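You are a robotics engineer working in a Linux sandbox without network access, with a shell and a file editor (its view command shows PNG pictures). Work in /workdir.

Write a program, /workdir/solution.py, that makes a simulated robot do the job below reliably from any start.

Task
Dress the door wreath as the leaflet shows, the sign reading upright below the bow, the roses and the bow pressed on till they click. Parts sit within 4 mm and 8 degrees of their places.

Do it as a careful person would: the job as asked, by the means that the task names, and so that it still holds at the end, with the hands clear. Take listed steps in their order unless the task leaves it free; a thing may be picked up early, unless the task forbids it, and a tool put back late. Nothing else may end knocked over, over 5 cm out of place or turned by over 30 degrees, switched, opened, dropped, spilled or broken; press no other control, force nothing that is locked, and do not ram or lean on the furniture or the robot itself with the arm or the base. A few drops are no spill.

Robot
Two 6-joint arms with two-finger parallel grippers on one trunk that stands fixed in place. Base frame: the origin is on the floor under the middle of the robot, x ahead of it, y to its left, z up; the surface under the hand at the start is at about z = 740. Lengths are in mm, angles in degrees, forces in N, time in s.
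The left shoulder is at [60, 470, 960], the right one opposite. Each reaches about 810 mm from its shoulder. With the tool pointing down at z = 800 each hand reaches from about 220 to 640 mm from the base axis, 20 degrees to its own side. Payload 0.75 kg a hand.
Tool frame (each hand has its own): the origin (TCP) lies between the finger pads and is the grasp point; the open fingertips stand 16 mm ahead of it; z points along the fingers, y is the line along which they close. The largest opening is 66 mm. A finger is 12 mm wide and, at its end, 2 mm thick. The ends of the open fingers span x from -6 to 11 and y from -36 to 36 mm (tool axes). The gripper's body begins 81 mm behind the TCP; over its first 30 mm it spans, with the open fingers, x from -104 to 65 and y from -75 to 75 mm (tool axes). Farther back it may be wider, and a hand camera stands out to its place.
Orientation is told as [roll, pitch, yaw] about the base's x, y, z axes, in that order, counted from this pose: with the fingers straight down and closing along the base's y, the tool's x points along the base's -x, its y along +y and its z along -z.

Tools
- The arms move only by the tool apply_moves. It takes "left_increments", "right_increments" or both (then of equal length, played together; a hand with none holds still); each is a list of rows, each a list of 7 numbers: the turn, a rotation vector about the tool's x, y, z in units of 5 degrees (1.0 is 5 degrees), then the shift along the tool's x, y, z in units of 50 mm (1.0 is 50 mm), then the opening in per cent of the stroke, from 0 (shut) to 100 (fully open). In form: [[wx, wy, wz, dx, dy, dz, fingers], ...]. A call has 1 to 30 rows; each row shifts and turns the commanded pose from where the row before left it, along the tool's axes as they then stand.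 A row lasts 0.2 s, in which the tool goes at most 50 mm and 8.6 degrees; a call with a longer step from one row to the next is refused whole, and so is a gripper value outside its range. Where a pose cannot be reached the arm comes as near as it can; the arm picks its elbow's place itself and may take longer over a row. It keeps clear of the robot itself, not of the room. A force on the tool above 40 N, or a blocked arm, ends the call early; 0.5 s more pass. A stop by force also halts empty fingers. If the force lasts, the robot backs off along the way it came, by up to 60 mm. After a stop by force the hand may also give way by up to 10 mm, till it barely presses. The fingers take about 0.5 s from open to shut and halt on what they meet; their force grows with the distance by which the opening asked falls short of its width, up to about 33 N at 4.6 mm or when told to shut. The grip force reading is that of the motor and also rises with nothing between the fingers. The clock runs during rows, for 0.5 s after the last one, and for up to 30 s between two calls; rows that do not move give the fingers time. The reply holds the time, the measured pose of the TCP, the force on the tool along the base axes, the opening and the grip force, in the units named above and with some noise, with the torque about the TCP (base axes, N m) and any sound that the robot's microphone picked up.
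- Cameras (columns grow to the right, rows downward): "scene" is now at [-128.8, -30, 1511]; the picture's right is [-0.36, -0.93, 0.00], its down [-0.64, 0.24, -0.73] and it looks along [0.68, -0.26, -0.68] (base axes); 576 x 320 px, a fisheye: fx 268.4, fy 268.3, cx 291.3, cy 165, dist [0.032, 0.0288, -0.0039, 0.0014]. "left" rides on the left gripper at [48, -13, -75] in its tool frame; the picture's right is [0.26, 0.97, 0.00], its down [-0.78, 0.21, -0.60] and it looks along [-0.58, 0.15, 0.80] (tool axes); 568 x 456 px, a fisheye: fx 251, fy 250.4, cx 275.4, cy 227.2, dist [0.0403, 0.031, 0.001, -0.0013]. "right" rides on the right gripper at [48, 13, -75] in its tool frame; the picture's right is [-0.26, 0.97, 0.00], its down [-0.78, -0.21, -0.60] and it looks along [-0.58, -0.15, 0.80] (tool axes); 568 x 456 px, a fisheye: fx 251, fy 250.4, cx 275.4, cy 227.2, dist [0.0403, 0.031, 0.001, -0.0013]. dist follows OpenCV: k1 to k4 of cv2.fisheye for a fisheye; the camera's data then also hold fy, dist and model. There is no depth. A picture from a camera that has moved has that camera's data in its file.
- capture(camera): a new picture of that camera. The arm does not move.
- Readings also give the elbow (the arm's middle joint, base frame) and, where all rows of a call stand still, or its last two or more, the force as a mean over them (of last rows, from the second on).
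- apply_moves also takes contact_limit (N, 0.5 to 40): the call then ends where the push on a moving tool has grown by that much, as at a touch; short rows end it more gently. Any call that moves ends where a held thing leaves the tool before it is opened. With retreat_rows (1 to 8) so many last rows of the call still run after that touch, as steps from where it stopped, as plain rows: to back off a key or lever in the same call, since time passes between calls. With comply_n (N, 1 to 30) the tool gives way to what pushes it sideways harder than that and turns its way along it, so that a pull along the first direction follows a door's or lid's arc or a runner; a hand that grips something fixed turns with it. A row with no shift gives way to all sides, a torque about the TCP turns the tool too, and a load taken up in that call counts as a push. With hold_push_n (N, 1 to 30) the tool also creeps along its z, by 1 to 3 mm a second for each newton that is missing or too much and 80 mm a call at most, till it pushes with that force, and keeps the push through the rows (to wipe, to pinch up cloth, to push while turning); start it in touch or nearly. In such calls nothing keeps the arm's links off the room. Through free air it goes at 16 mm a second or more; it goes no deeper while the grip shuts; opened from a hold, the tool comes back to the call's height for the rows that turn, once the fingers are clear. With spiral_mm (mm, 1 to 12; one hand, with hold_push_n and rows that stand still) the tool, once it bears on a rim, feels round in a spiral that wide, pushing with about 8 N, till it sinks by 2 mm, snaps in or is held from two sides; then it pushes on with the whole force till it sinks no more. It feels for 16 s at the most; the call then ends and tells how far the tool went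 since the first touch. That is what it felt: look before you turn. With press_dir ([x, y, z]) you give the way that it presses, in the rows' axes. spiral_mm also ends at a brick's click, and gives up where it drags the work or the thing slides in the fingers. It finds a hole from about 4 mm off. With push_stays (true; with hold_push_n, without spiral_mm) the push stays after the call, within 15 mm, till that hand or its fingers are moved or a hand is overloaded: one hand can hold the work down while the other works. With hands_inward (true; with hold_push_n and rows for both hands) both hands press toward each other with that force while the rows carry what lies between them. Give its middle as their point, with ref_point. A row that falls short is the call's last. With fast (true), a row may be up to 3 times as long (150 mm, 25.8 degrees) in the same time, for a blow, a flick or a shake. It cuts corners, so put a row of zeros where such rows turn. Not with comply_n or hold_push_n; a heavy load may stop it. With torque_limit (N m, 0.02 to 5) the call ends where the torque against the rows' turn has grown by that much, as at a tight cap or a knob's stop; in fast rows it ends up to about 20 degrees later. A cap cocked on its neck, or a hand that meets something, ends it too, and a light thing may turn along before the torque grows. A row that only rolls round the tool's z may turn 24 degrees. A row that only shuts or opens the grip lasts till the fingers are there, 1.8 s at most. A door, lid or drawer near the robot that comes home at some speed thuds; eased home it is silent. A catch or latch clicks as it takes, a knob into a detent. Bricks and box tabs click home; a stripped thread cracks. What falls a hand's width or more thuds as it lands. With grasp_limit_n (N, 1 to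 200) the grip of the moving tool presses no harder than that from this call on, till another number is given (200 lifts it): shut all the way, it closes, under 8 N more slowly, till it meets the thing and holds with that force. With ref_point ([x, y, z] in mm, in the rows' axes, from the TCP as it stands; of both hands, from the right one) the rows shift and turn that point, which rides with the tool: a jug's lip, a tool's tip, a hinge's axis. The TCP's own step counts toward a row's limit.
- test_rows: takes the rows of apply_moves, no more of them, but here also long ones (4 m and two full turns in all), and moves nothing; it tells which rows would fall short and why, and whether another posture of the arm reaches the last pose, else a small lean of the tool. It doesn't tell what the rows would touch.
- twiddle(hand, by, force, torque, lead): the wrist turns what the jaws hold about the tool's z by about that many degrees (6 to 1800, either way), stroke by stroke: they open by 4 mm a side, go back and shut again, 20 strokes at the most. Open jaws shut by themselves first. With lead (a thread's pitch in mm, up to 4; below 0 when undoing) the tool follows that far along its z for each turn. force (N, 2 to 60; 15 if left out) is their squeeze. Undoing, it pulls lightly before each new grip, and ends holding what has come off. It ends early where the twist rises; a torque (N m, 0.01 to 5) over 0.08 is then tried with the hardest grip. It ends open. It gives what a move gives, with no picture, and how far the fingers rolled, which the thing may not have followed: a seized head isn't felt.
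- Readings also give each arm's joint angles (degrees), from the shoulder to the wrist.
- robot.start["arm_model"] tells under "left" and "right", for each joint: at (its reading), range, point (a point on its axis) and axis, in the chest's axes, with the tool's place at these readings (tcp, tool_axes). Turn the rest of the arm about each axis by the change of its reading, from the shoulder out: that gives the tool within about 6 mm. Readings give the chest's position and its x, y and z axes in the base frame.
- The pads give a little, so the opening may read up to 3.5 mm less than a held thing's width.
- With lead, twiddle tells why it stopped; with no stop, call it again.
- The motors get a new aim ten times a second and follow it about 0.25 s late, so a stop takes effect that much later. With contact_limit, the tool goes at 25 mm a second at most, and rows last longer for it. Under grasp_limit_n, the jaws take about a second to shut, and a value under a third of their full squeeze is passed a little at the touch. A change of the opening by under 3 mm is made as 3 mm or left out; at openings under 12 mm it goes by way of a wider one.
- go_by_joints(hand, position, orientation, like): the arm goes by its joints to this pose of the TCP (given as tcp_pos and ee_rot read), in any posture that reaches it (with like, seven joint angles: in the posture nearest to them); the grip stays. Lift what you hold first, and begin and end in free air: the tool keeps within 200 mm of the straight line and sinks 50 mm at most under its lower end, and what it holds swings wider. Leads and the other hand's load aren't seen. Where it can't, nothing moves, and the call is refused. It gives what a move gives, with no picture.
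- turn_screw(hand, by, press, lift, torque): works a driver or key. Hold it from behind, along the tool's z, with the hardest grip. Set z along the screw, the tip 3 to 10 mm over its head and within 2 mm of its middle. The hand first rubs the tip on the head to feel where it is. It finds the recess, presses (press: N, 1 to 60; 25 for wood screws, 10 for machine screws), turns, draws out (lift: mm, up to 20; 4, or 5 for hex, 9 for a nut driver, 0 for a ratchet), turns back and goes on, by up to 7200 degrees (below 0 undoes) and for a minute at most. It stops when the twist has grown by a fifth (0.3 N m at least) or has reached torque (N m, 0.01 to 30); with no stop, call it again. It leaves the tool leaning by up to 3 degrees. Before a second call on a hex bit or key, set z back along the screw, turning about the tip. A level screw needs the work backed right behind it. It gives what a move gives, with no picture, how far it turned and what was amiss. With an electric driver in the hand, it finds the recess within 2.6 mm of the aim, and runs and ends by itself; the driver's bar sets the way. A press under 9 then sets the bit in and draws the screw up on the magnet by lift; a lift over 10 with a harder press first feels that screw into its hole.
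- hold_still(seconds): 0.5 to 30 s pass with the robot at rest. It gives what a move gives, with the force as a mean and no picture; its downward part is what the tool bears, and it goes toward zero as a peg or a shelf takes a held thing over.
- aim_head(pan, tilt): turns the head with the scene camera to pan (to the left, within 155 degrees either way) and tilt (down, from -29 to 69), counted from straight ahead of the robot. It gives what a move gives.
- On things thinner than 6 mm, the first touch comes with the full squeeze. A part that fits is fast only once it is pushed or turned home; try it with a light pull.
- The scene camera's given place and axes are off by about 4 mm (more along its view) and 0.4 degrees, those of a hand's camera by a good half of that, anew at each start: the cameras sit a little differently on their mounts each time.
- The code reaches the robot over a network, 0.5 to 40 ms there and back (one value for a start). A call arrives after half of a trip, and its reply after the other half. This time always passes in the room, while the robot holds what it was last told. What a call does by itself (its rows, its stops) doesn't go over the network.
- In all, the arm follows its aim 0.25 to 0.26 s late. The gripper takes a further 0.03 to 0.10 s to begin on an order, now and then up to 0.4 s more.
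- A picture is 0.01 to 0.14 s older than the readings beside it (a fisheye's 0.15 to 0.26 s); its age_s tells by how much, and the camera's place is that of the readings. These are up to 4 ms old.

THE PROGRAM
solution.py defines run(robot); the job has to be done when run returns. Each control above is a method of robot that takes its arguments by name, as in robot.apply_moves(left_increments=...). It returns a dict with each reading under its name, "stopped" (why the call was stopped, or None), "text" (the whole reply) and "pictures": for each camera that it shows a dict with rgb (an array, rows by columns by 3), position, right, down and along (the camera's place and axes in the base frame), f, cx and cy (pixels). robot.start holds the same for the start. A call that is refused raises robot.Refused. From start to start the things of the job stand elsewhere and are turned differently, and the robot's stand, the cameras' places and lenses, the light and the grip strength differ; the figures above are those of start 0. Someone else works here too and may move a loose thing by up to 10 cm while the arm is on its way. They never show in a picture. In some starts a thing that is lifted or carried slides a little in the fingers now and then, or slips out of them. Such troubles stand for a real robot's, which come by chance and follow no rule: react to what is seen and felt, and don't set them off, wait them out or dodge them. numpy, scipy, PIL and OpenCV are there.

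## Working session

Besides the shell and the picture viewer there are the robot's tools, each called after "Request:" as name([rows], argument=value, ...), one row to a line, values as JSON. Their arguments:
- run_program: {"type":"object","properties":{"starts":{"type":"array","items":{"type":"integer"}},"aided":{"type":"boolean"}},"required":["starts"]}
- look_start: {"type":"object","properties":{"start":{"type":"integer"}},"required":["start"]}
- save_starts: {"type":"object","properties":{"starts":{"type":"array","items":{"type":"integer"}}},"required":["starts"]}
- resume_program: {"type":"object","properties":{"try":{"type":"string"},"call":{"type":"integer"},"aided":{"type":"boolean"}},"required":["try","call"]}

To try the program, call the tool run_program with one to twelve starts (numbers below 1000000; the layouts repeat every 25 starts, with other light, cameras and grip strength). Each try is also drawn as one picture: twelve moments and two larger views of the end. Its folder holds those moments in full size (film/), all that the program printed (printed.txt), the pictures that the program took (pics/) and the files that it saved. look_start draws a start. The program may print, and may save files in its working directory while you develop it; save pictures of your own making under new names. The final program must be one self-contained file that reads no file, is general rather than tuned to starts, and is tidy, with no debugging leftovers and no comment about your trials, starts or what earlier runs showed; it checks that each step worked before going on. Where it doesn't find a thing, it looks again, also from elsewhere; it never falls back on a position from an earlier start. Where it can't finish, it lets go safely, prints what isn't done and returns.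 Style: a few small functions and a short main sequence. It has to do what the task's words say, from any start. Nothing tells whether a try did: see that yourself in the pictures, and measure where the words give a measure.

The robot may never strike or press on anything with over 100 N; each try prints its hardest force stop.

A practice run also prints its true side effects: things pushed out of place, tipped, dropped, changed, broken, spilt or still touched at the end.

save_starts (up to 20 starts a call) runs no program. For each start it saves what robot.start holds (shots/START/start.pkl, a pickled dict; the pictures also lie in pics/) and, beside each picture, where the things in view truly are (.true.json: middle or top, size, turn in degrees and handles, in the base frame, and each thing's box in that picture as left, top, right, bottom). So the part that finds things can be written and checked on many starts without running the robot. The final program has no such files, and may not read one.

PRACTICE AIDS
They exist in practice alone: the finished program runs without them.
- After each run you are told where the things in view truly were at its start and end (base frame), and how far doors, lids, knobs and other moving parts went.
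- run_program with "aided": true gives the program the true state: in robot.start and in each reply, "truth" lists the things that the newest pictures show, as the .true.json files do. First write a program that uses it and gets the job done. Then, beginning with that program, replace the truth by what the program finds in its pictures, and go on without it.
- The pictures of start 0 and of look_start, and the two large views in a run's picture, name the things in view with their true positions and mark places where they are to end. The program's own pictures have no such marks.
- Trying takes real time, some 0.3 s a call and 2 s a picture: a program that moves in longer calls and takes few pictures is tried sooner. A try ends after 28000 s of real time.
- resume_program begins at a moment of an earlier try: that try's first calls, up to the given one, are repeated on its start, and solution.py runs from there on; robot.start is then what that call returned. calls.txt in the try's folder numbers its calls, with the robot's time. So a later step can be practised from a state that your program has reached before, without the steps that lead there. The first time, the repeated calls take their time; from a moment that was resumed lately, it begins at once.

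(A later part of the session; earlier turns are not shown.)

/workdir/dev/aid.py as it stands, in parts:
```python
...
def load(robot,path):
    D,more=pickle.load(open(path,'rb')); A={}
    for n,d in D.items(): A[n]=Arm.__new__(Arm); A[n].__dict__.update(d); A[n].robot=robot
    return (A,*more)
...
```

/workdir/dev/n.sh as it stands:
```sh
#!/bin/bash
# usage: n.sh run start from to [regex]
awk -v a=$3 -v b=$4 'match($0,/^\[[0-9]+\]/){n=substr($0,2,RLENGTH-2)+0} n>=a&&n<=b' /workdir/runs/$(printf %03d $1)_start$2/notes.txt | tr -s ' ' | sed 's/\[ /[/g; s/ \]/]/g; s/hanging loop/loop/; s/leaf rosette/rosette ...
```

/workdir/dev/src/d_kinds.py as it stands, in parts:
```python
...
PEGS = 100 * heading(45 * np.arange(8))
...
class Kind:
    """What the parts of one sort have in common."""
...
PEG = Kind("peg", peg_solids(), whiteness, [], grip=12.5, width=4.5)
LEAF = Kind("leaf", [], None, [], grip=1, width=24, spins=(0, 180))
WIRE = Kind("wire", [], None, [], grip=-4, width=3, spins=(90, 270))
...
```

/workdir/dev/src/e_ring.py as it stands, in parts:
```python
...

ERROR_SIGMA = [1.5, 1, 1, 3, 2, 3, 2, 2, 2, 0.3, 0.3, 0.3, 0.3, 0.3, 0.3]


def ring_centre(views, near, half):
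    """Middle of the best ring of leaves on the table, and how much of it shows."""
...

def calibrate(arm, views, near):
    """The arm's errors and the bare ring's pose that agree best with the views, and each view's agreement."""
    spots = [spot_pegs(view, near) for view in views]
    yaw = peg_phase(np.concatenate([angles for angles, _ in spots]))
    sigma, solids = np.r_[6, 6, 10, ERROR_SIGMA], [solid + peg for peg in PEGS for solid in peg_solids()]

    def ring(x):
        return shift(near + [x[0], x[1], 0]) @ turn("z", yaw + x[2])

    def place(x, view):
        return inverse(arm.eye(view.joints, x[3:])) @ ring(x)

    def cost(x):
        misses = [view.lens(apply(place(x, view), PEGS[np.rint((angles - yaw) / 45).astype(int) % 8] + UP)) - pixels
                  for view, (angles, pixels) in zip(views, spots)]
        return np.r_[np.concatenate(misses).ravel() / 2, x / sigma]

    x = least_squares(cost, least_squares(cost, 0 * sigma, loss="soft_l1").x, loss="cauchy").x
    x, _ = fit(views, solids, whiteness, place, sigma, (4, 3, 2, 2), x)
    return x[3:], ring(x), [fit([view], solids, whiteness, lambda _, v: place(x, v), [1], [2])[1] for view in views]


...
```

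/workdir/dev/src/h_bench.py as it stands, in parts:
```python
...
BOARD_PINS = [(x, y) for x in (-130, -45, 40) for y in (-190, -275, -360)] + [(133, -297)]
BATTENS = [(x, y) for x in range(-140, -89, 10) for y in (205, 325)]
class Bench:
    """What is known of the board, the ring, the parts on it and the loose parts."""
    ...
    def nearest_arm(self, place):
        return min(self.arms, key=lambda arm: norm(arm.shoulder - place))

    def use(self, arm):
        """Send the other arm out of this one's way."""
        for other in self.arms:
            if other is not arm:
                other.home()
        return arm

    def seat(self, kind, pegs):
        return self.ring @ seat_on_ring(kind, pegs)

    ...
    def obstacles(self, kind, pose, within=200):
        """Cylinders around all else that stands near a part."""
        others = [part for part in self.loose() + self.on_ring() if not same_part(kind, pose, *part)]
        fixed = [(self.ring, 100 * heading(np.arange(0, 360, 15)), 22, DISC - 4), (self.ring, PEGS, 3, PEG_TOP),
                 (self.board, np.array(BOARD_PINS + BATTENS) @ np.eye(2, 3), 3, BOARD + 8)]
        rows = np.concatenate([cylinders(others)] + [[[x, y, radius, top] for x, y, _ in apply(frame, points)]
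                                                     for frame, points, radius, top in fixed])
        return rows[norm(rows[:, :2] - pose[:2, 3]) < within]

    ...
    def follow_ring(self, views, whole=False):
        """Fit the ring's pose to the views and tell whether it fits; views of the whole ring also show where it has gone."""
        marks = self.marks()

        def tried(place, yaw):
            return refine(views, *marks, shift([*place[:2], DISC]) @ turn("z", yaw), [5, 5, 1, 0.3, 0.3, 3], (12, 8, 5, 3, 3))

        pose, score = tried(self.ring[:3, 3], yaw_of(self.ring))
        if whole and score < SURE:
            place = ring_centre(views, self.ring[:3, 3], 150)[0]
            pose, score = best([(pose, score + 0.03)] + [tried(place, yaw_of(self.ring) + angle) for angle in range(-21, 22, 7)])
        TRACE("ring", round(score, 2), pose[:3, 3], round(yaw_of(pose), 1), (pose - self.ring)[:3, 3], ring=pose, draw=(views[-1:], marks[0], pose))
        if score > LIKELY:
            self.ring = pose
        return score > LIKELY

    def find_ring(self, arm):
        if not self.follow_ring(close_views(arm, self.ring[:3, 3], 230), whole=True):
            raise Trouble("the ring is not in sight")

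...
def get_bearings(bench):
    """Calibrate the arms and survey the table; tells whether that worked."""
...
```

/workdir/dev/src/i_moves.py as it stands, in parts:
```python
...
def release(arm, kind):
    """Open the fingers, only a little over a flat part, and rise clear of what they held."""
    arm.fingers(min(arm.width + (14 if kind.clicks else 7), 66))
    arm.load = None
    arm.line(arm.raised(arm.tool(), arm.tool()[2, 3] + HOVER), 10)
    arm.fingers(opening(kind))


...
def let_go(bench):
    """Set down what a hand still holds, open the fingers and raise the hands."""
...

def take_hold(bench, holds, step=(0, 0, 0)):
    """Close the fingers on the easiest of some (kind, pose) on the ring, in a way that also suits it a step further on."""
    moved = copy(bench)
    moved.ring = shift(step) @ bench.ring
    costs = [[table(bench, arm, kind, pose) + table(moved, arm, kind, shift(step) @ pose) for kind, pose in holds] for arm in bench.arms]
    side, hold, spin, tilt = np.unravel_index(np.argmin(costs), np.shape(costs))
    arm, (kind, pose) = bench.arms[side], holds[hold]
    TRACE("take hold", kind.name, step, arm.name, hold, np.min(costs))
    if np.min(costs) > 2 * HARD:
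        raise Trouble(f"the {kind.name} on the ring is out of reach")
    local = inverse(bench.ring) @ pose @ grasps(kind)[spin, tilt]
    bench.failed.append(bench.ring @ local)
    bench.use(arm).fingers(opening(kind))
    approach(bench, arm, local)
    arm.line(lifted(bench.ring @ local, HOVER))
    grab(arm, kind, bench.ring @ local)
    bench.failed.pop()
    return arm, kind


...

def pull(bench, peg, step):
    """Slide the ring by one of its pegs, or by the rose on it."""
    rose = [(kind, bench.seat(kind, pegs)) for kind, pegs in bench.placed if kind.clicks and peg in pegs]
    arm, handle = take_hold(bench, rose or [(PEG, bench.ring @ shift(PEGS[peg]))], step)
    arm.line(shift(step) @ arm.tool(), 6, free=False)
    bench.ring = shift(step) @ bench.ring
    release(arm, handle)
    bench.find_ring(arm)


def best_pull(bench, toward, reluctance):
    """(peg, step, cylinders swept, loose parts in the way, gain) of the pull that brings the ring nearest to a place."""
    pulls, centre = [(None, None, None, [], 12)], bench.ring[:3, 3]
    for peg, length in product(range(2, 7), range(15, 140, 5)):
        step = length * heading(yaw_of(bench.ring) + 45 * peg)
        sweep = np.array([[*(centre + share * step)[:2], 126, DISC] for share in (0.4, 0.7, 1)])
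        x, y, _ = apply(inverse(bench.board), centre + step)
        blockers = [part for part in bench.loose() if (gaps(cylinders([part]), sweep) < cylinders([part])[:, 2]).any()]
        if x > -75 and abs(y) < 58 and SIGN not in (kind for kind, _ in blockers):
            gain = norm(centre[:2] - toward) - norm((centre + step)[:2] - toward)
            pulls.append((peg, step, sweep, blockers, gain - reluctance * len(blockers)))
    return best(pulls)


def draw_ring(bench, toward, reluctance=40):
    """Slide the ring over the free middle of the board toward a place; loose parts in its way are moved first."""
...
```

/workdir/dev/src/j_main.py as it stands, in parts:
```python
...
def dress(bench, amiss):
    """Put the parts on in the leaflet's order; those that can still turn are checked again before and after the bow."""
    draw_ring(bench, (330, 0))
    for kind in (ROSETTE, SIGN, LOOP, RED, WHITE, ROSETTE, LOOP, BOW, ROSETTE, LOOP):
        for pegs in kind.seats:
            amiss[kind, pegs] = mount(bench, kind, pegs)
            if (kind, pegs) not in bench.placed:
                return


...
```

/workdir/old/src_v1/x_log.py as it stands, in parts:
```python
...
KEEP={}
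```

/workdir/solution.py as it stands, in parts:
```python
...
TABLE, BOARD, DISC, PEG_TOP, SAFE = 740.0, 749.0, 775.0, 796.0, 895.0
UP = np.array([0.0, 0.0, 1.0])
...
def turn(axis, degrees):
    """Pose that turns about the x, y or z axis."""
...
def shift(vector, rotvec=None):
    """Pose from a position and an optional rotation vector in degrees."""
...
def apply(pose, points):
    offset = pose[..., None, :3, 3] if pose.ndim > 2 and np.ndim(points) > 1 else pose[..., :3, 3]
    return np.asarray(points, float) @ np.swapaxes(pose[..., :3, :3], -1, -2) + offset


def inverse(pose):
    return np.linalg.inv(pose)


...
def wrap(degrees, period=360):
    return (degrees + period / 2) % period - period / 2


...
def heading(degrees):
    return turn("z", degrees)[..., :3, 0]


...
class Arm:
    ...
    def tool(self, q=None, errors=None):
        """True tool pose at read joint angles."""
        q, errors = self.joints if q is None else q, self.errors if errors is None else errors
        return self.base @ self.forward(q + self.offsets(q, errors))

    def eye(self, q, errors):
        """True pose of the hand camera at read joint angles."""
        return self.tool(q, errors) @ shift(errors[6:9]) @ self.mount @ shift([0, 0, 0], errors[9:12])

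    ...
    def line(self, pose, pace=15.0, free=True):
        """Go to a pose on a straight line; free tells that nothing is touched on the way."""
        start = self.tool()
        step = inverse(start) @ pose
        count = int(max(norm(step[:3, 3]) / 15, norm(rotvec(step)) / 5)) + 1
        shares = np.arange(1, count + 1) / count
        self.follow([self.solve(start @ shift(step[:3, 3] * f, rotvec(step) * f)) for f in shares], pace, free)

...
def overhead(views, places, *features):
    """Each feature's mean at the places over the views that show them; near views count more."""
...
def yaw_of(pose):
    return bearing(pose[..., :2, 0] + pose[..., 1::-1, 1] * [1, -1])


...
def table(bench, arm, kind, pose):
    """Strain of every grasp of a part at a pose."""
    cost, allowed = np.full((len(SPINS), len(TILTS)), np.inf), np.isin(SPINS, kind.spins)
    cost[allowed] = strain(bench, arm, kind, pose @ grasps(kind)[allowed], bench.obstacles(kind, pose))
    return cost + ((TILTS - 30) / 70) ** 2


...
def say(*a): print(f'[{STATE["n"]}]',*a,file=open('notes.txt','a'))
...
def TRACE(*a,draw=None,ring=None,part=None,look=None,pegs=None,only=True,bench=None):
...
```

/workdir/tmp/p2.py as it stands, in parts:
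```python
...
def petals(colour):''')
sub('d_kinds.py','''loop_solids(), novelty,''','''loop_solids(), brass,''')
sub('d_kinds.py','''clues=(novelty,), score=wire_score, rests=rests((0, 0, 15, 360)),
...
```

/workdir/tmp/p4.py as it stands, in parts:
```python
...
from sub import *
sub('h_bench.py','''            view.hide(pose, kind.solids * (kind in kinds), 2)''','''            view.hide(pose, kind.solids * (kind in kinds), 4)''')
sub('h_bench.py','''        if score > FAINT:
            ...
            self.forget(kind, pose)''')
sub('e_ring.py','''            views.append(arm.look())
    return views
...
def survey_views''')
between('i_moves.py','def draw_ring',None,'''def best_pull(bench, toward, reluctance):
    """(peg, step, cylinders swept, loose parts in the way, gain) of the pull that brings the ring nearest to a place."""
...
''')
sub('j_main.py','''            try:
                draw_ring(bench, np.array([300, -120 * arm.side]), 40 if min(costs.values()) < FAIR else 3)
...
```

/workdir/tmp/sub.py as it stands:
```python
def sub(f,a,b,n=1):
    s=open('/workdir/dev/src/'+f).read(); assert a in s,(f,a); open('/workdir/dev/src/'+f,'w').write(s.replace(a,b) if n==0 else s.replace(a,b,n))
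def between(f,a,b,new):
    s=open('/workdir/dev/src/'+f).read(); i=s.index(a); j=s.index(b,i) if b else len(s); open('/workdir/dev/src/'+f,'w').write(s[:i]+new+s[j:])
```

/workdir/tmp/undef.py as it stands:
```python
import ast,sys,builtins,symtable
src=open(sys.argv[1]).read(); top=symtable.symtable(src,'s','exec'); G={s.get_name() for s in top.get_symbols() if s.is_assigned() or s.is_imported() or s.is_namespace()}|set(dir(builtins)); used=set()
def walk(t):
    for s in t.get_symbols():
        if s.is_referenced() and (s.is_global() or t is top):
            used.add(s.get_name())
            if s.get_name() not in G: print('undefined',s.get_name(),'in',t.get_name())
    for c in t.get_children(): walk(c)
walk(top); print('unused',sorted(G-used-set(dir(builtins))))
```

View /workdir/tmp/a.png

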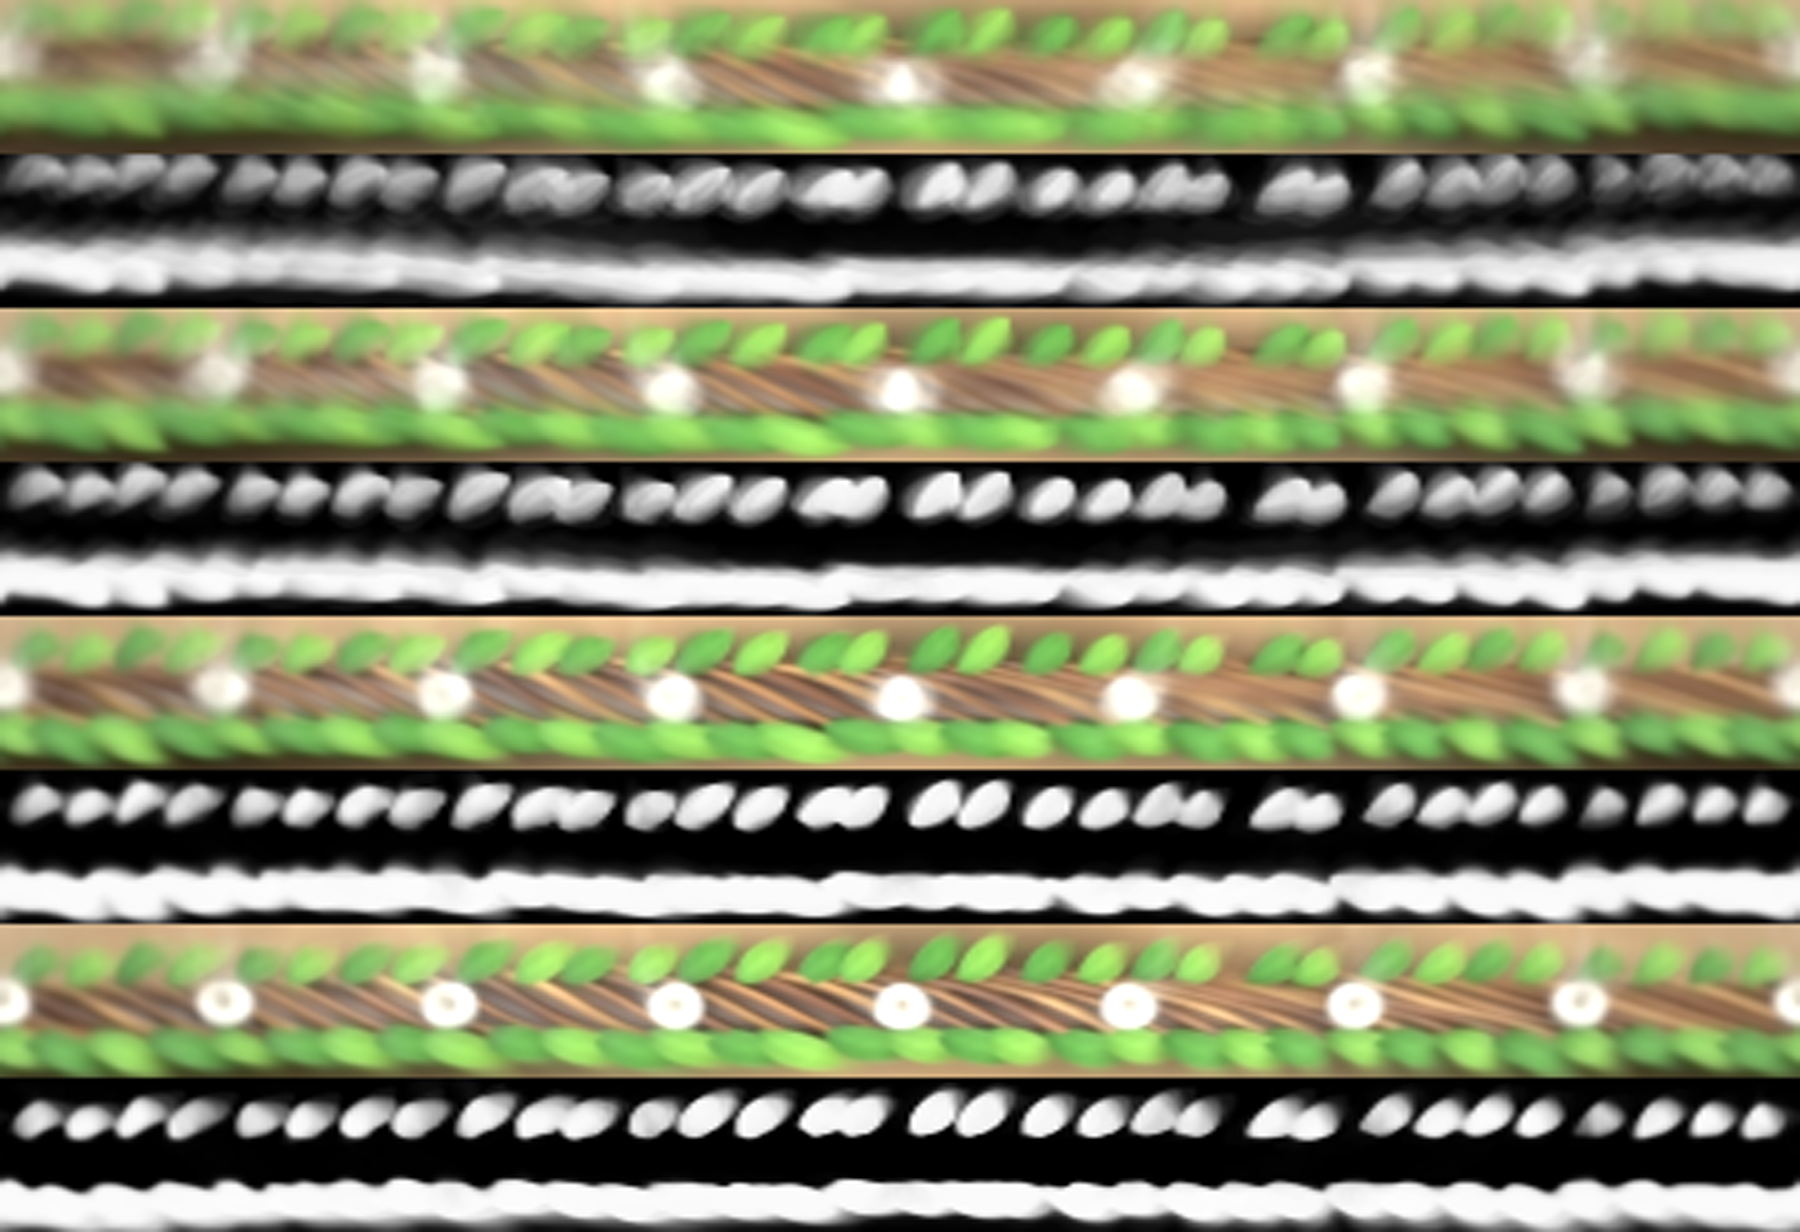

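```bash
cd /workdir; cat > tmp/fp2.py <<'EOF'
import pickle,numpy as np
from scipy.ndimage import gaussian_filter1d as g
np.set_printoptions(precision=2,suppress=True,linewidth=200)
D=pickle.load(open('tmp/fp.pkl','rb')); rad=np.arange(70,135,1.5)
M=np.mean([o[t][-3] for o in D.values() for t in('left','right')],0)
i=np.argmax(M[rad>108][:,:,3].mean(1))+np.sum(rad<=108); print('radius',rad[i])
prof=lambda im:im[i-1:i+2,:,3].mean(0)
P=prof(M); S=g(P,1,mode='wrap')
gaps=[a for a in range(360) if S[a]<S[a-1] and S[a]<=S[(a+1)%360]]; print(len(gaps),gaps,S[gaps])
S2=g(P,1.8,mode='wrap'); leaves=[a for a in range(360) if S2[a]>S2[a-1] and S2[a]>=S2[(a+1)%360]]; print(len(leaves),leaves)
res=P-np.mean([np.roll(P,45*k) for k in range(8)],0)
R=g(res,1,mode='wrap')
lo=[a for a in range(360) if R[a]<R[a-1] and R[a]<=R[(a+1)%360] and R[a]<-.2]; hi=[a for a in range(360) if R[a]>R[a-1] and R[a]>=R[(a+1)%360] and R[a]>.17]; print(len(lo),lo,len(hi),hi)
def test(name,f):
    out=[]
    for key,o in D.items():
        for t in('left','right','survey'):
            p=prof(o[t][-3]); s=np.array([f(np.roll(p,-45*k)) for k in range(8)]); out.append((s[0]-s[1:].max(),s[0]-s.mean(),s[1:].max()-s.mean()))
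    out=np.array(out).reshape(-1,3,3); print(name,'margin min',out[:,:,0].min(0),'med',np.median(out[:,:,0],0),'true min',out[:,:,1].min(0),'false max',out[:,:,2].max(0))
test('template',lambda p:p@res/np.abs(res).sum()*2)
test('gaps',lambda p:-p[gaps].mean())
test('lo',lambda p:-p[lo].mean())
test('lohi',lambda p:p[hi].mean()-p[lo].mean())
EOF
python3 tmp/fp2.py
```

```text
radius 118.0
32 [0, 12, 22, 32, 45, 56, 67, 77, 90, 102, 112, 124, 135, 146, 158, 167, 179, 191, 202, 214, 225, 235, 247, 258, 270, 282, 292, 302, 314, 326, 337, 347] [0.06 0.5  0.54 0.57 0.16 0.56 0.42 0.67 0.19 0.38 0.92 0.19 0.7  0.44 0.18 0.98 0.05 0.8  0.12 0.37 0.49 0.81 0.02 0.87 0.06 0.42 0.8  0.44 0.07 0.16 0.28 0.35]
31 [7, 17, 27, 37, 51, 60, 72, 82, 96, 108, 116, 130, 140, 151, 166, 186, 195, 209, 220, 230, 237, 255, 261, 277, 288, 297, 307, 320, 331, 342, 352]
15 [2, 124, 159, 178, 203, 215, 245, 249, 272, 283, 302, 313, 325, 347, 357] 9 [69, 112, 135, 168, 192, 223, 237, 258, 292]
template margin min [0.42 0.08 0.31] med [0.5  0.52 0.48] true min [0.54 0.24 0.41] false max [0.13 0.18 0.09]
gaps margin min [0.06 0.   0.03] med [0.08 0.07 0.05] true min [0.06 0.02 0.05] false max [0.02 0.06 0.03]
lo margin min [0.26 0.01 0.23] med [0.47 0.31 0.33] true min [0.39 0.14 0.29] false max [0.16 0.18 0.09]
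lohi margin min [0.65 0.25 0.55] med [0.76 0.93 0.8 ] true min [0.75 0.45 0.64] false max [0.13 0.23 0.08]
```

```bash
cd /workdir; cat > tmp/p5.py <<'EOF'
import sys; sys.path.insert(0,'/workdir/tmp')
from sub import *
sub('e_ring.py','''0.3, 0.3, 0.3]
''','''0.3, 0.3, 0.3]
LEAVES = (69, 112, 135, 168, 192, 223, 237, 258, 292)  # bearings from the top peg at which the vine's rim has a leaf
GAPS = (2, 124, 159, 178, 203, 215, 245, 249, 272, 283, 302, 313, 325, 347, 357)  # and at which it has none
''')
sub('e_ring.py','''def calibrate(''','''def top_first(views, ring):
    """The bare ring's pose with x toward its top peg, where its uneven leaves clearly tell which that is.

    The pegs look alike, but each takes only its own kind of part."""
    turns = ring @ turn("z", 45 * np.arange(8))
    green, = overhead(views, apply(turns, 118 * heading(LEAVES + GAPS) - 3 * UP), greenness)
    scores = green[:, :len(LEAVES)].mean(1) - green[:, len(LEAVES):].mean(1)
    TRACE("top", scores.round(2).tolist())
    return turns[scores.argmax()] if scores.max() - np.sort(scores)[-2] > 0.2 else ring


def calibrate(''')
sub('h_bench.py','''            self.ring = pose
''','''            self.ring = top_first(views, pose) if whole and not self.placed else pose
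''')
sub('h_bench.py','''        fixed = [(self.ring, 100 * heading(np.arange(0, 360, 15)), 22, DISC - 4), (self.ring, PEGS, 3, PEG_TOP),
                 (self.board, np.array(BOARD_PINS + BATTENS) @ np.eye(2, 3), 3, BOARD + 8)]
''','''        fixed = [(self.ring, PEGS, 3, PEG_TOP), (self.board, np.array(BOARD_PINS + BATTENS) @ np.eye(2, 3), 3, BOARD + 8)]
        fixed += [(self.ring, 100 * heading(np.arange(0, 360, 15)), 22, DISC - 4)] * (kind is not VINE)
''')
sub('d_kinds.py','''LEAF = Kind(''','''VINE = Kind("vine", [], None, [], grip=-17, width=36, spins=(90, 270))
LEAF = Kind(''')
between('i_moves.py','def take_hold','    side, hold','''def take_hold(bench, holds, motion=np.eye(4)):
    """Close the fingers on the easiest of some (kind, pose) on the ring, in a way that also suits it after a motion."""
    moved = copy(bench)
    moved.ring = motion @ bench.ring
    costs = [[table(bench, arm, kind, pose) + table(moved, arm, kind, motion @ pose) for kind, pose in holds] for arm in bench.arms]
''')
sub('i_moves.py','kind.name, step, arm.name','kind.name, motion[:3, 3], arm.name')
between('i_moves.py','def pull(','def best_pull','''def slide_ring(bench, holds, motion):
    """Move the ring on the board by one of some (kind, pose) on it."""
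    arm, handle = take_hold(bench, holds, motion)
    arm.line(motion @ arm.tool(), 6, free=False)
    bench.ring = motion @ bench.ring
    release(arm, handle)
    bench.find_ring(arm)


def turn_ring(bench):
    """Turn the bare ring by its vine till its top is the far side."""
    for _ in range(8):
        try:
            bench.find_ring(bench.use(bench.nearest_arm(bench.ring[:3, 3])))
            angle = np.clip(wrap(yaw_of(bench.board) - yaw_of(bench.ring)), -50, 50)
            if abs(angle) < 15:
                return
            holds = [(VINE, bench.ring @ turn("z", 45 * peg + 22.5) @ shift(PEGS[0])) for peg in range(8)]
            slide_ring(bench, holds, bench.ring @ turn("z", angle) @ inverse(bench.ring))
        except Trouble as trouble:
            TRACE("TROUBLE", trouble)
            let_go(bench)


''')
sub('i_moves.py','''            pull(bench, peg, step)
''','''            rose = [(kind, bench.seat(kind, pegs)) for kind, pegs in bench.placed if kind.clicks and peg in pegs]
            slide_ring(bench, rose or [(PEG, bench.ring @ shift(PEGS[peg]))], shift(step))
''')
sub('j_main.py','''    draw_ring(bench, (330, 0))
''','''    turn_ring(bench)
    draw_ring(bench, (330, 0))
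''')
EOF
python3 tmp/p5.py; cat > dev/e16.py <<'EOF'
def main(robot):
    bench=KEEP['bench']=Bench(robot); get_bearings(bench)
    say('EXP yaw',yaw_of(bench.ring),yaw_of(STATE['ring']))
    turn_ring(bench); say('EXP yaw',yaw_of(bench.ring),yaw_of(STATE['ring']))
    draw_ring(bench,(330,0))
EOF
dev/mk.sh dev/e16.py; python3 tmp/undef.py solution.py;  W=190 dev/n.sh 29 19 560 950 | grep -v "in_hand" | head -70
```

```text
unused []
[566] ring 0.46 [398.2 98.8 774.7] -0.7 [2 -0.7 -1.2] ringerr [-1.8 -0.2] -0.7 #70
[566] check sign 0.71 [-0.3 -0.2 1.7] 0.8 0.0 ringerr [-1.8 -0.2] -0.7 parterr [-3.1 -0.4 1.4] T 0 yaw -1 #73
[566] reach loop (0,) right [3.1864137472773546, 1.27898110483059]
[585] ring 0.51 [398.6 100.5 774.9] -0.6 [0.4 1.7 0.2] ringerr [-1.4 1.5] -0.6 #74
[585] note right [('red', 511, -233, 0.98), ('red', 385, -134, 0.95), ('red', 313, -56, 0.95), ('red', 286, -338, 0.89), ('bow', 676, -227, 0.82), ('whi', 484, -134, 0.72), ('whi', 400, -299
[594] inspect loop 0.27 [270.6 -228.7 691.5] 49 -71 parterr [-317.9 -296.2 -55.5] T 2 yaw -72 #76
[594] plan loop 1 None inf
[594] plan loop 73 right 12.3
[594] plan loop 145 right 12.3
[601] last look loop 0.15 [-3.6 1.6 -0.6] parterr [-321.5 -294.5 -56.1] T 2 yaw -73 #77
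[601] TROUBLE the loop is no longer where it was
[608] reach loop (0,) right [3.246553726536236, 1.17900144067397]
[626] ring 0.52 [398.6 100.8 774.6] -0.5 [0.1 0.3 -0.3] ringerr [-1.4 1.8] -0.5 #78
[626] note right [('red', 382, -134, 0.98), ('red', 511, -233, 0.98), ('red', 310, -56, 0.95), ('red', 286, -338, 0.95), ('bow', 676, -224, 0.83), ('whi', 400, -296, 0.76), ('whi', 487, -134
[635] inspect loop 0.26 [319.1 -277.4 740.4] 20 144 parterr [-269.4 -344.8 -6.6] T 2 yaw 143 #80
[635] plan loop 1 None inf
[635] plan loop 73 right 15.1
[635] plan loop 145 right 15.1
[642] last look loop 0.06 [0.4 -2.6 0.5] parterr [-269 -347.5 -6.1] T 2 yaw 143 #81
[642] TROUBLE the loop is no longer where it was
[649] reach loop (0,) right [3.4087649911608953, 1.3094639683767106]
[667] ring 0.53 [398.9 100.7 774.6] -0.6 [0.2 -0.1 0] ringerr [-1.1 1.7] -0.6 #82
[667] note right [('red', 511, -233, 0.98), ('red', 379, -140, 0.96), ('red', 313, -59, 0.95), ('red', 322, -422, 0.54), ('bow', 676, -224, 0.79), ('whi', 400, -299, 0.76), ('whi', 484, -134
[676] inspect loop 0.25 [317.8 -277.9 745.3] 19 143 parterr [-270.7 -345.4 -1.7] T 2 yaw 142 #84
[695] ring 0.45 [398.2 100.5 775] -0.7 [-0.7 -0.2 0.4] ringerr [-1.8 1.5] -0.7 #85
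[695] note right [('red', 514, -236, 0.96), ('red', 313, -59, 0.95), ('red', 376, -137, 0.95), ('red', 328, -413, 0.64), ('bow', 679, -224, 0.83), ('whi', 487, -134, 0.75), ('whi', 403, -293
[714] ring 0.48 [398.2 98.1 773.2] -0.4 [0 -2.4 -1.8] ringerr [-1.8 -0.9] -0.4 #86
[714] note left [('bow', 325, 337, 0.64), ('whi', 616, 82, 0.48), ('han', 280, 511, 0.45)]
[724] inspect loop 0.25 [318.6 -278 742.4] 19 142 parterr [-269.9 -345.4 -4.6] T 2 yaw 141 #88
[724] plan loop 1 None inf
[724] plan loop 73 right 15.5
[724] plan loop 145 right 12.8
[731] last look loop 0.14 [0.7 2.1 1] parterr [-269.2 -343.3 -3.6] T 2 yaw 145 #89
[731] TROUBLE the loop is no longer where it was
[738] reach loop (0,) right [3.5825365678914958, 1.736834010226921]
[756] ring 0.52 [398.6 101.1 774.4] -0.6 [0.4 3 1.2] ringerr [-1.4 2.1] -0.6 #90
[756] note right [('red', 511, -233, 0.96), ('red', 313, -59, 0.95), ('red', 376, -137, 0.95), ('red', 328, -413, 0.63), ('bow', 679, -224, 0.83), ('whi', 403, -293, 0.76), ('whi', 484, -134
[765] inspect loop 0.24 [320.2 -277.3 740.4] 21 145 parterr [-268.3 -344.8 -6.6] T 2 yaw 144 #92
[784] ring 0.5 [398.8 100.8 775] -0.7 [0.2 -0.2 0.5] ringerr [-1.2 1.8] -0.7 #93
[784] note right [('red', 511, -233, 0.98), ('red', 313, -56, 0.97), ('red', 382, -137, 0.97), ('red', 319, -422, 0.63), ('bow', 679, -227, 0.82), ('whi', 487, -134, 0.74), ('whi', 397, -299
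[803] ring 0.51 [398.4 98.5 774] -0.5 [-0.4 -2.3 -1] ringerr [-1.6 -0.5] -0.5 #94
[803] note left [('bow', 325, 337, 0.59), ('whi', 616, 76, 0.46), ('han', 280, 508, 0.44)]
[813] inspect loop 0.25 [318.7 -277.7 741.3] 22 143 parterr [-269.9 -345.1 -5.7] T 2 yaw 142 #96
[824] inspect loop 0.34 [265.7 462.6 723.3] 64 89 parterr [-322.8 395.1 -23.7] T 2 yaw 88 #98
[824] plan loop 1 left 12.2
[824] plan loop 73 left 12.2
[824] plan loop 145 left 8.4
[831] last look loop 0.32 [-1.6 1.3 0.1] parterr [-324.4 396.4 -23.6] T 2 yaw 90 #99
[837] >> [] stopped in row 1 (left hand): the force on the tool passed its limit at 41 N (the readings are from after the stop); the commanded pose is now the measured one
[837] TROUBLE the left arm stopped short: stopped in row 1 (left hand): the force on the tool passed its limit at 41 N (the readings are from after the stop); the commanded pose is now the m
[844] reach loop (0,) left [3.393084871753704, 1.5106141834588773]
[862] ring 0.51 [398.5 98.9 774.7] -0.5 [0 0.4 0.7] ringerr [-1.5 -1.1] -0.5 #100
[862] note left [('bow', 325, 337, 0.61), ('whi', 619, 79, 0.48)]
[881] ring 0.53 [398.5 100.9 775.5] -0.7 [0.1 2 0.7] ringerr [-1.5 0.9] -0.7 #101
[881] note right [('red', 511, -233, 0.97), ('red', 313, -56, 0.97), ('red', 379, -143, 0.94), ('red', 328, -416, 0.54), ('bow', 679, -224, 0.8), ('whi', 457, -35, 0.73), ('whi', 406, -299, 
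[900] ring 0.48 [398.3 99.1 773.7] -0.5 [-0.2 -1.8 -1.7] ringerr [-1.7 -0.9] -0.5 #102
[900] note left [('bow', 328, 337, 0.63), ('whi', 619, 85, 0.5)]
[910] inspect loop 0.24 [318.9 -273.6 736.6] 6 148 parterr [-269.6 -342.1 -10.4] T 2 yaw 147 #104
[921] inspect loop 0.33 [264.8 461.7 726.5] 66 90 parterr [-323.7 393.3 -20.5] T 2 yaw 89 #106
[921] plan loop 1 None inf
[921] plan loop 73 None inf
[921] plan loop 145 left 13.3
[928] last look loop 0.34 [0.4 0.4 0.1] parterr [-323.3 393.7 -20.4] T 2 yaw 92 #107
[933] >> [] stopped in row 2 (left hand): the force on the tool passed its limit at 40 N (the readings are from after the stop); the commanded pose is now the measured one
[933] TROUBLE the left arm stopped short: stopped in row 2 (left hand): the force on the tool passed its limit at 40 N (the readings are from after the stop); the commanded pose is now the m
[940] reach loop (0,) left [3.4089066050958454, 1.5084942012081262]
```

Request:
run_program(starts=[1,23], aided=true)

```text
start 1: the program ran to its end; ended at 566 s after 412 calls; force stops 0; side effects: none; picture: runs/032_start1/film.png
truly, at the start (base frame, mm): vine ring middle [562.0, 23.0, 772.0], turned 4.0 degrees; leaf rosette middle [688.0, 370.0, 754.0], turned -157.0 degrees; leaf rosette middle [656.0, 238.0, 754.0], turned -65.0 degrees; leaf rosette middle [542.0, 359.0, 754.0], turned -40.0 degrees; leaf rosette middle [543.0, 241.0, 754.0], turned -15.0 degrees; welcome sign middle [419.0, 292.0, 761.0], turned -90.0 degrees; hanging loop middle [652.0, -173.0, 754.0], turned -90.0 degrees; red rose head middle [373.0, -3.0, 771.0], turned 155.0 degrees; red rose head middle [490.0, -248.0, 771.0], turned -90.0 degrees; red rose head middle [438.0, -428.0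, 762.0], turned 168.0 degrees; red rose head middle [567.0, -266.0, 771.0], turned 92.0 degrees; white rose head middle [370.0, -236.0, 769.0], turned 0.0 degrees; white rose head middle [553.0, -152.0, 769.0], turned -96.0 degrees; white rose head middle [487.0, -333.0, 769.0], turned -90.0 degrees; gold bow middle [674.0, -387.0, 758.0], turned 64.0 degrees; wreath board middle [534.0, 27.0, 749.0], turned -90.0 degrees
truly, at the end (base frame, mm): vine ring middle [455.0, -13.0, 772.0], turned 6.0 degrees; leaf rosette middle [688.0, 370.0, 754.0], turned -157.0 degrees; leaf rosette middle [656.0, 238.0, 754.0], turned -65.0 degrees; leaf rosette middle [542.0, 359.0, 754.0], turned -40.0 degrees; leaf rosette middle [543.0, 241.0, 754.0], turned -15.0 degrees; welcome sign middle [419.0, 292.0, 761.0], turned -90.0 degrees; hanging loop middle [652.0, -173.0, 754.0], turned -90.0 degrees; red rose head middle [608.0, 302.0, 771.0], turned 148.0 degrees; red rose head middle [490.0, -248.0, 771.0], turned -90.0 degrees; red rose head middle [438.0, -428.0, 762.0], turned 168.0 degrees; red rose head middle [567.0, -266.0, 771.0], turned 92.0 degrees; white rose head middle [370.0, -236.0, 769.0], turned 0.0 degrees; white rose head middle [553.0, -152.0, 769.0], turned -96.0 degrees; white rose head middle [487.0, -333.0, 769.0], turned -90.0 degrees; gold bow middle [674.0, -387.0, 758.0], turned 64.0 degrees; wreath board middle [535.0, 27.0, 749.0], turned -90.0 degrees
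149 the fingers did not close on the vine as they should
174 the fingers did not close on the vine as they should
200 the left arm stopped short: something is in the way
226 the fingers did not close on the vine as they should
252 the fingers did not close on the vine as they should
278 the fingers did not close on the vine as they should
303 the fingers did not close on the vine as they should
336 the fingers did not close on the vine as they should

start 23: the program ran to its end; ended at 534 s after 387 calls; force stops 0; side effects: none; picture: runs/032_start23/film.png
truly, at the start (base frame, mm): vine ring middle [516.0, 114.0, 772.0], turned -2.0 degrees; leaf rosette middle [642.0, 485.0, 754.0], turned -112.0 degrees; leaf rosette middle [608.0, 339.0, 754.0], turned -65.0 degrees; leaf rosette middle [493.0, 486.0, 754.0], turned -116.0 degrees; leaf rosette middle [495.0, 342.0, 754.0], turned -15.0 degrees; welcome sign middle [371.0, 392.0, 761.0], turned -90.0 degrees; hanging loop middle [329.0, 32.0, 753.0], turned -87.0 degrees; red rose head middle [358.0, -63.0, 771.0], turned -90.0 degrees; red rose head middle [491.0, -170.0, 771.0], turned 101.0 degrees; red rose head middle [360.0, -157.0, 771.0], turned 115.0 degrees; red rose head middle [590.0, -303.0, 762.0], turned 167.0 degrees; white rose head middle [504.0, -257.0, 769.0], turned 64.0 degrees; white rose head middle [574.0, -74.0, 769.0], turned 56.0 degrees; white rose head middle [382.0, -318.0, 760.0], turned 160.0 degrees; gold bow middle [601.0, -172.0, 763.0], turned -90.0 degrees; wreath board middle [487.0, 128.0, 749.0], turned -90.0 degrees
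truly, at the end (base frame, mm): vine ring middle [419.0, 88.0, 772.0], turned -2.0 degrees; leaf rosette middle [642.0, 485.0, 754.0], turned -112.0 degrees; leaf rosette middle [608.0, 339.0, 754.0], turned -65.0 degrees; leaf rosette middle [493.0, 486.0, 754.0], turned -116.0 degrees; leaf rosette middle [495.0, 343.0, 754.0], turned -18.0 degrees; welcome sign middle [371.0, 392.0, 761.0], turned -90.0 degrees; red rose head middle [358.0, -63.0, 771.0], turned -90.0 degrees; red rose head middle [491.0, -170.0, 771.0], turned 101.0 degrees; red rose head middle [360.0, -157.0, 771.0], turned 115.0 degrees; red rose head middle [590.0, -303.0, 762.0], turned 167.0 degrees; white rose head middle [504.0, -257.0, 769.0], turned 64.0 degrees; white rose head middle [574.0, -74.0, 769.0], turned 56.0 degrees; white rose head middle [382.0, -318.0, 760.0], turned 160.0 degrees; gold bow middle [601.0, -172.0, 763.0], turned -90.0 degrees; wreath board middle [487.0, 127.0, 749.0], turned -90.0 degrees; wreath leaflet middle [804.0, 112.0, 873.0], turned -91.0 degrees
146 the fingers did not close on the vine as they should
172 the left arm stopped short: something is in the way
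197 the fingers did not close on the vine as they should
224 the fingers did not close on the vine as they should
251 the fingers did not close on the vine as they should
276 the fingers did not close on the vine as they should
301 the fingers did not close on the vine as they should
328 the fingers did not close on the vine as they should
```

```bash
cd /workdir && ls && wc -l dev/src/*.py && W=170 dev/n.sh 32 1 100 400 "grab|top|take hold|EXP" | head -40
```

```text
__pycache__
dev
old
pics
runs
shots
solution.py
start0
tmp
  280 dev/src/a_base.py
  161 dev/src/b_view.py
   83 dev/src/c_fit.py
  132 dev/src/d_kinds.py
  114 dev/src/e_ring.py
   89 dev/src/f_find.py
  122 dev/src/g_plan.py
  185 dev/src/h_bench.py
  275 dev/src/i_moves.py
  133 dev/src/j_main.py
   67 dev/src/x_log.py
 1641 total
[125] top [-0.24, -0.14, 0.62, -0.2, -0.09, -0.19, -0.06, -0.32]
[125] top [0.43, -0.16, -0.05, -0.39, -0.13, -0.48, -0.19, -0.39]
[125] EXP yaw 94.63316546542514 94.0
[134] top [0.52, -0.32, -0.13, -0.49, -0.13, -0.52, -0.06, -0.31]
[134] take hold vine [174.5 451.5 1.5] left 0 2.64
[149] grab vine 43.0 [-1.4 -0.7 -0.5] [46.2 53.7 63.5 -30.6 58.7 90.8]
[165] top [0.53, -0.32, -0.12, -0.48, -0.13, -0.53, -0.04, -0.28]
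[165] take hold vine [175.9 451.4 1.7] left 2 2.95
[174] grab vine 42.8 [0.4 -0.8 -0] [46.3 54.1 62.7 17.1 35.1 -24.1]
[190] top [0.5, -0.32, -0.13, -0.46, -0.11, -0.52, -0.02, -0.29]
[190] take hold vine [178.9 451.2 1.8] left 2 5.02
[200] TROUBLE the left arm stopped short: something is in the way
[217] top [0.6, -0.35, -0.21, -0.43, -0.09, -0.63, -0.12, -0.31]
[217] take hold vine [130.8 430.7 1.5] left 0 1.65
[226] grab vine 43.0 [0.2 -0.1 -0.3] [43 43.6 80.7 -20.8 51.3 84.8]
[242] top [0.49, -0.28, -0.12, -0.49, -0.19, -0.53, -0.04, -0.31]
[242] take hold vine [133.6 431.4 1.3] left 1 2.0
[252] grab vine 43.0 [0 -0.3 0.6] [45 48 69.6 3.5 62.7 -62.3]
[268] top [0.5, -0.34, -0.14, -0.5, -0.18, -0.52, -0.05, -0.31]
[268] take hold vine [134.8 431.5 1.2] left 1 2.16
[278] grab vine 42.8 [0.5 -0.3 0.3] [42.1 46.1 73.7 9 58.3 111.4]
[294] top [0.53, -0.33, -0.14, -0.49, -0.16, -0.53, -0.07, -0.3]
[294] take hold vine [134.8 431.5 1] left 1 4.57
[303] grab vine 43.0 [0.1 -0.7 -0.6] [35.6 44.3 81.1 35.2 51 -90.7]
[319] top [0.49, -0.32, -0.12, -0.5, -0.13, -0.52, -0.06, -0.31]
[319] take hold vine [136.9 432.4 1.3] left 1 4.92
[336] grab vine 43.4 [0.5 -1.2 2.5] [52.8 61.3 46.9 -17.2 86.5 -52]
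[343] EXP yaw 93.55719950553318 92.0
[368] grab red rose 50.9 [0.7 1.3 -1.2] [60.2 46.7 72.8 -17.3 49.5 62.7]
[384] take hold peg [-62.9 -71.2 0] right 0 2.06
[396] grab peg 4.0 [1 1.9 0.1] [47.8 49.9 62.4 1.2 51.5 -10.7]
```

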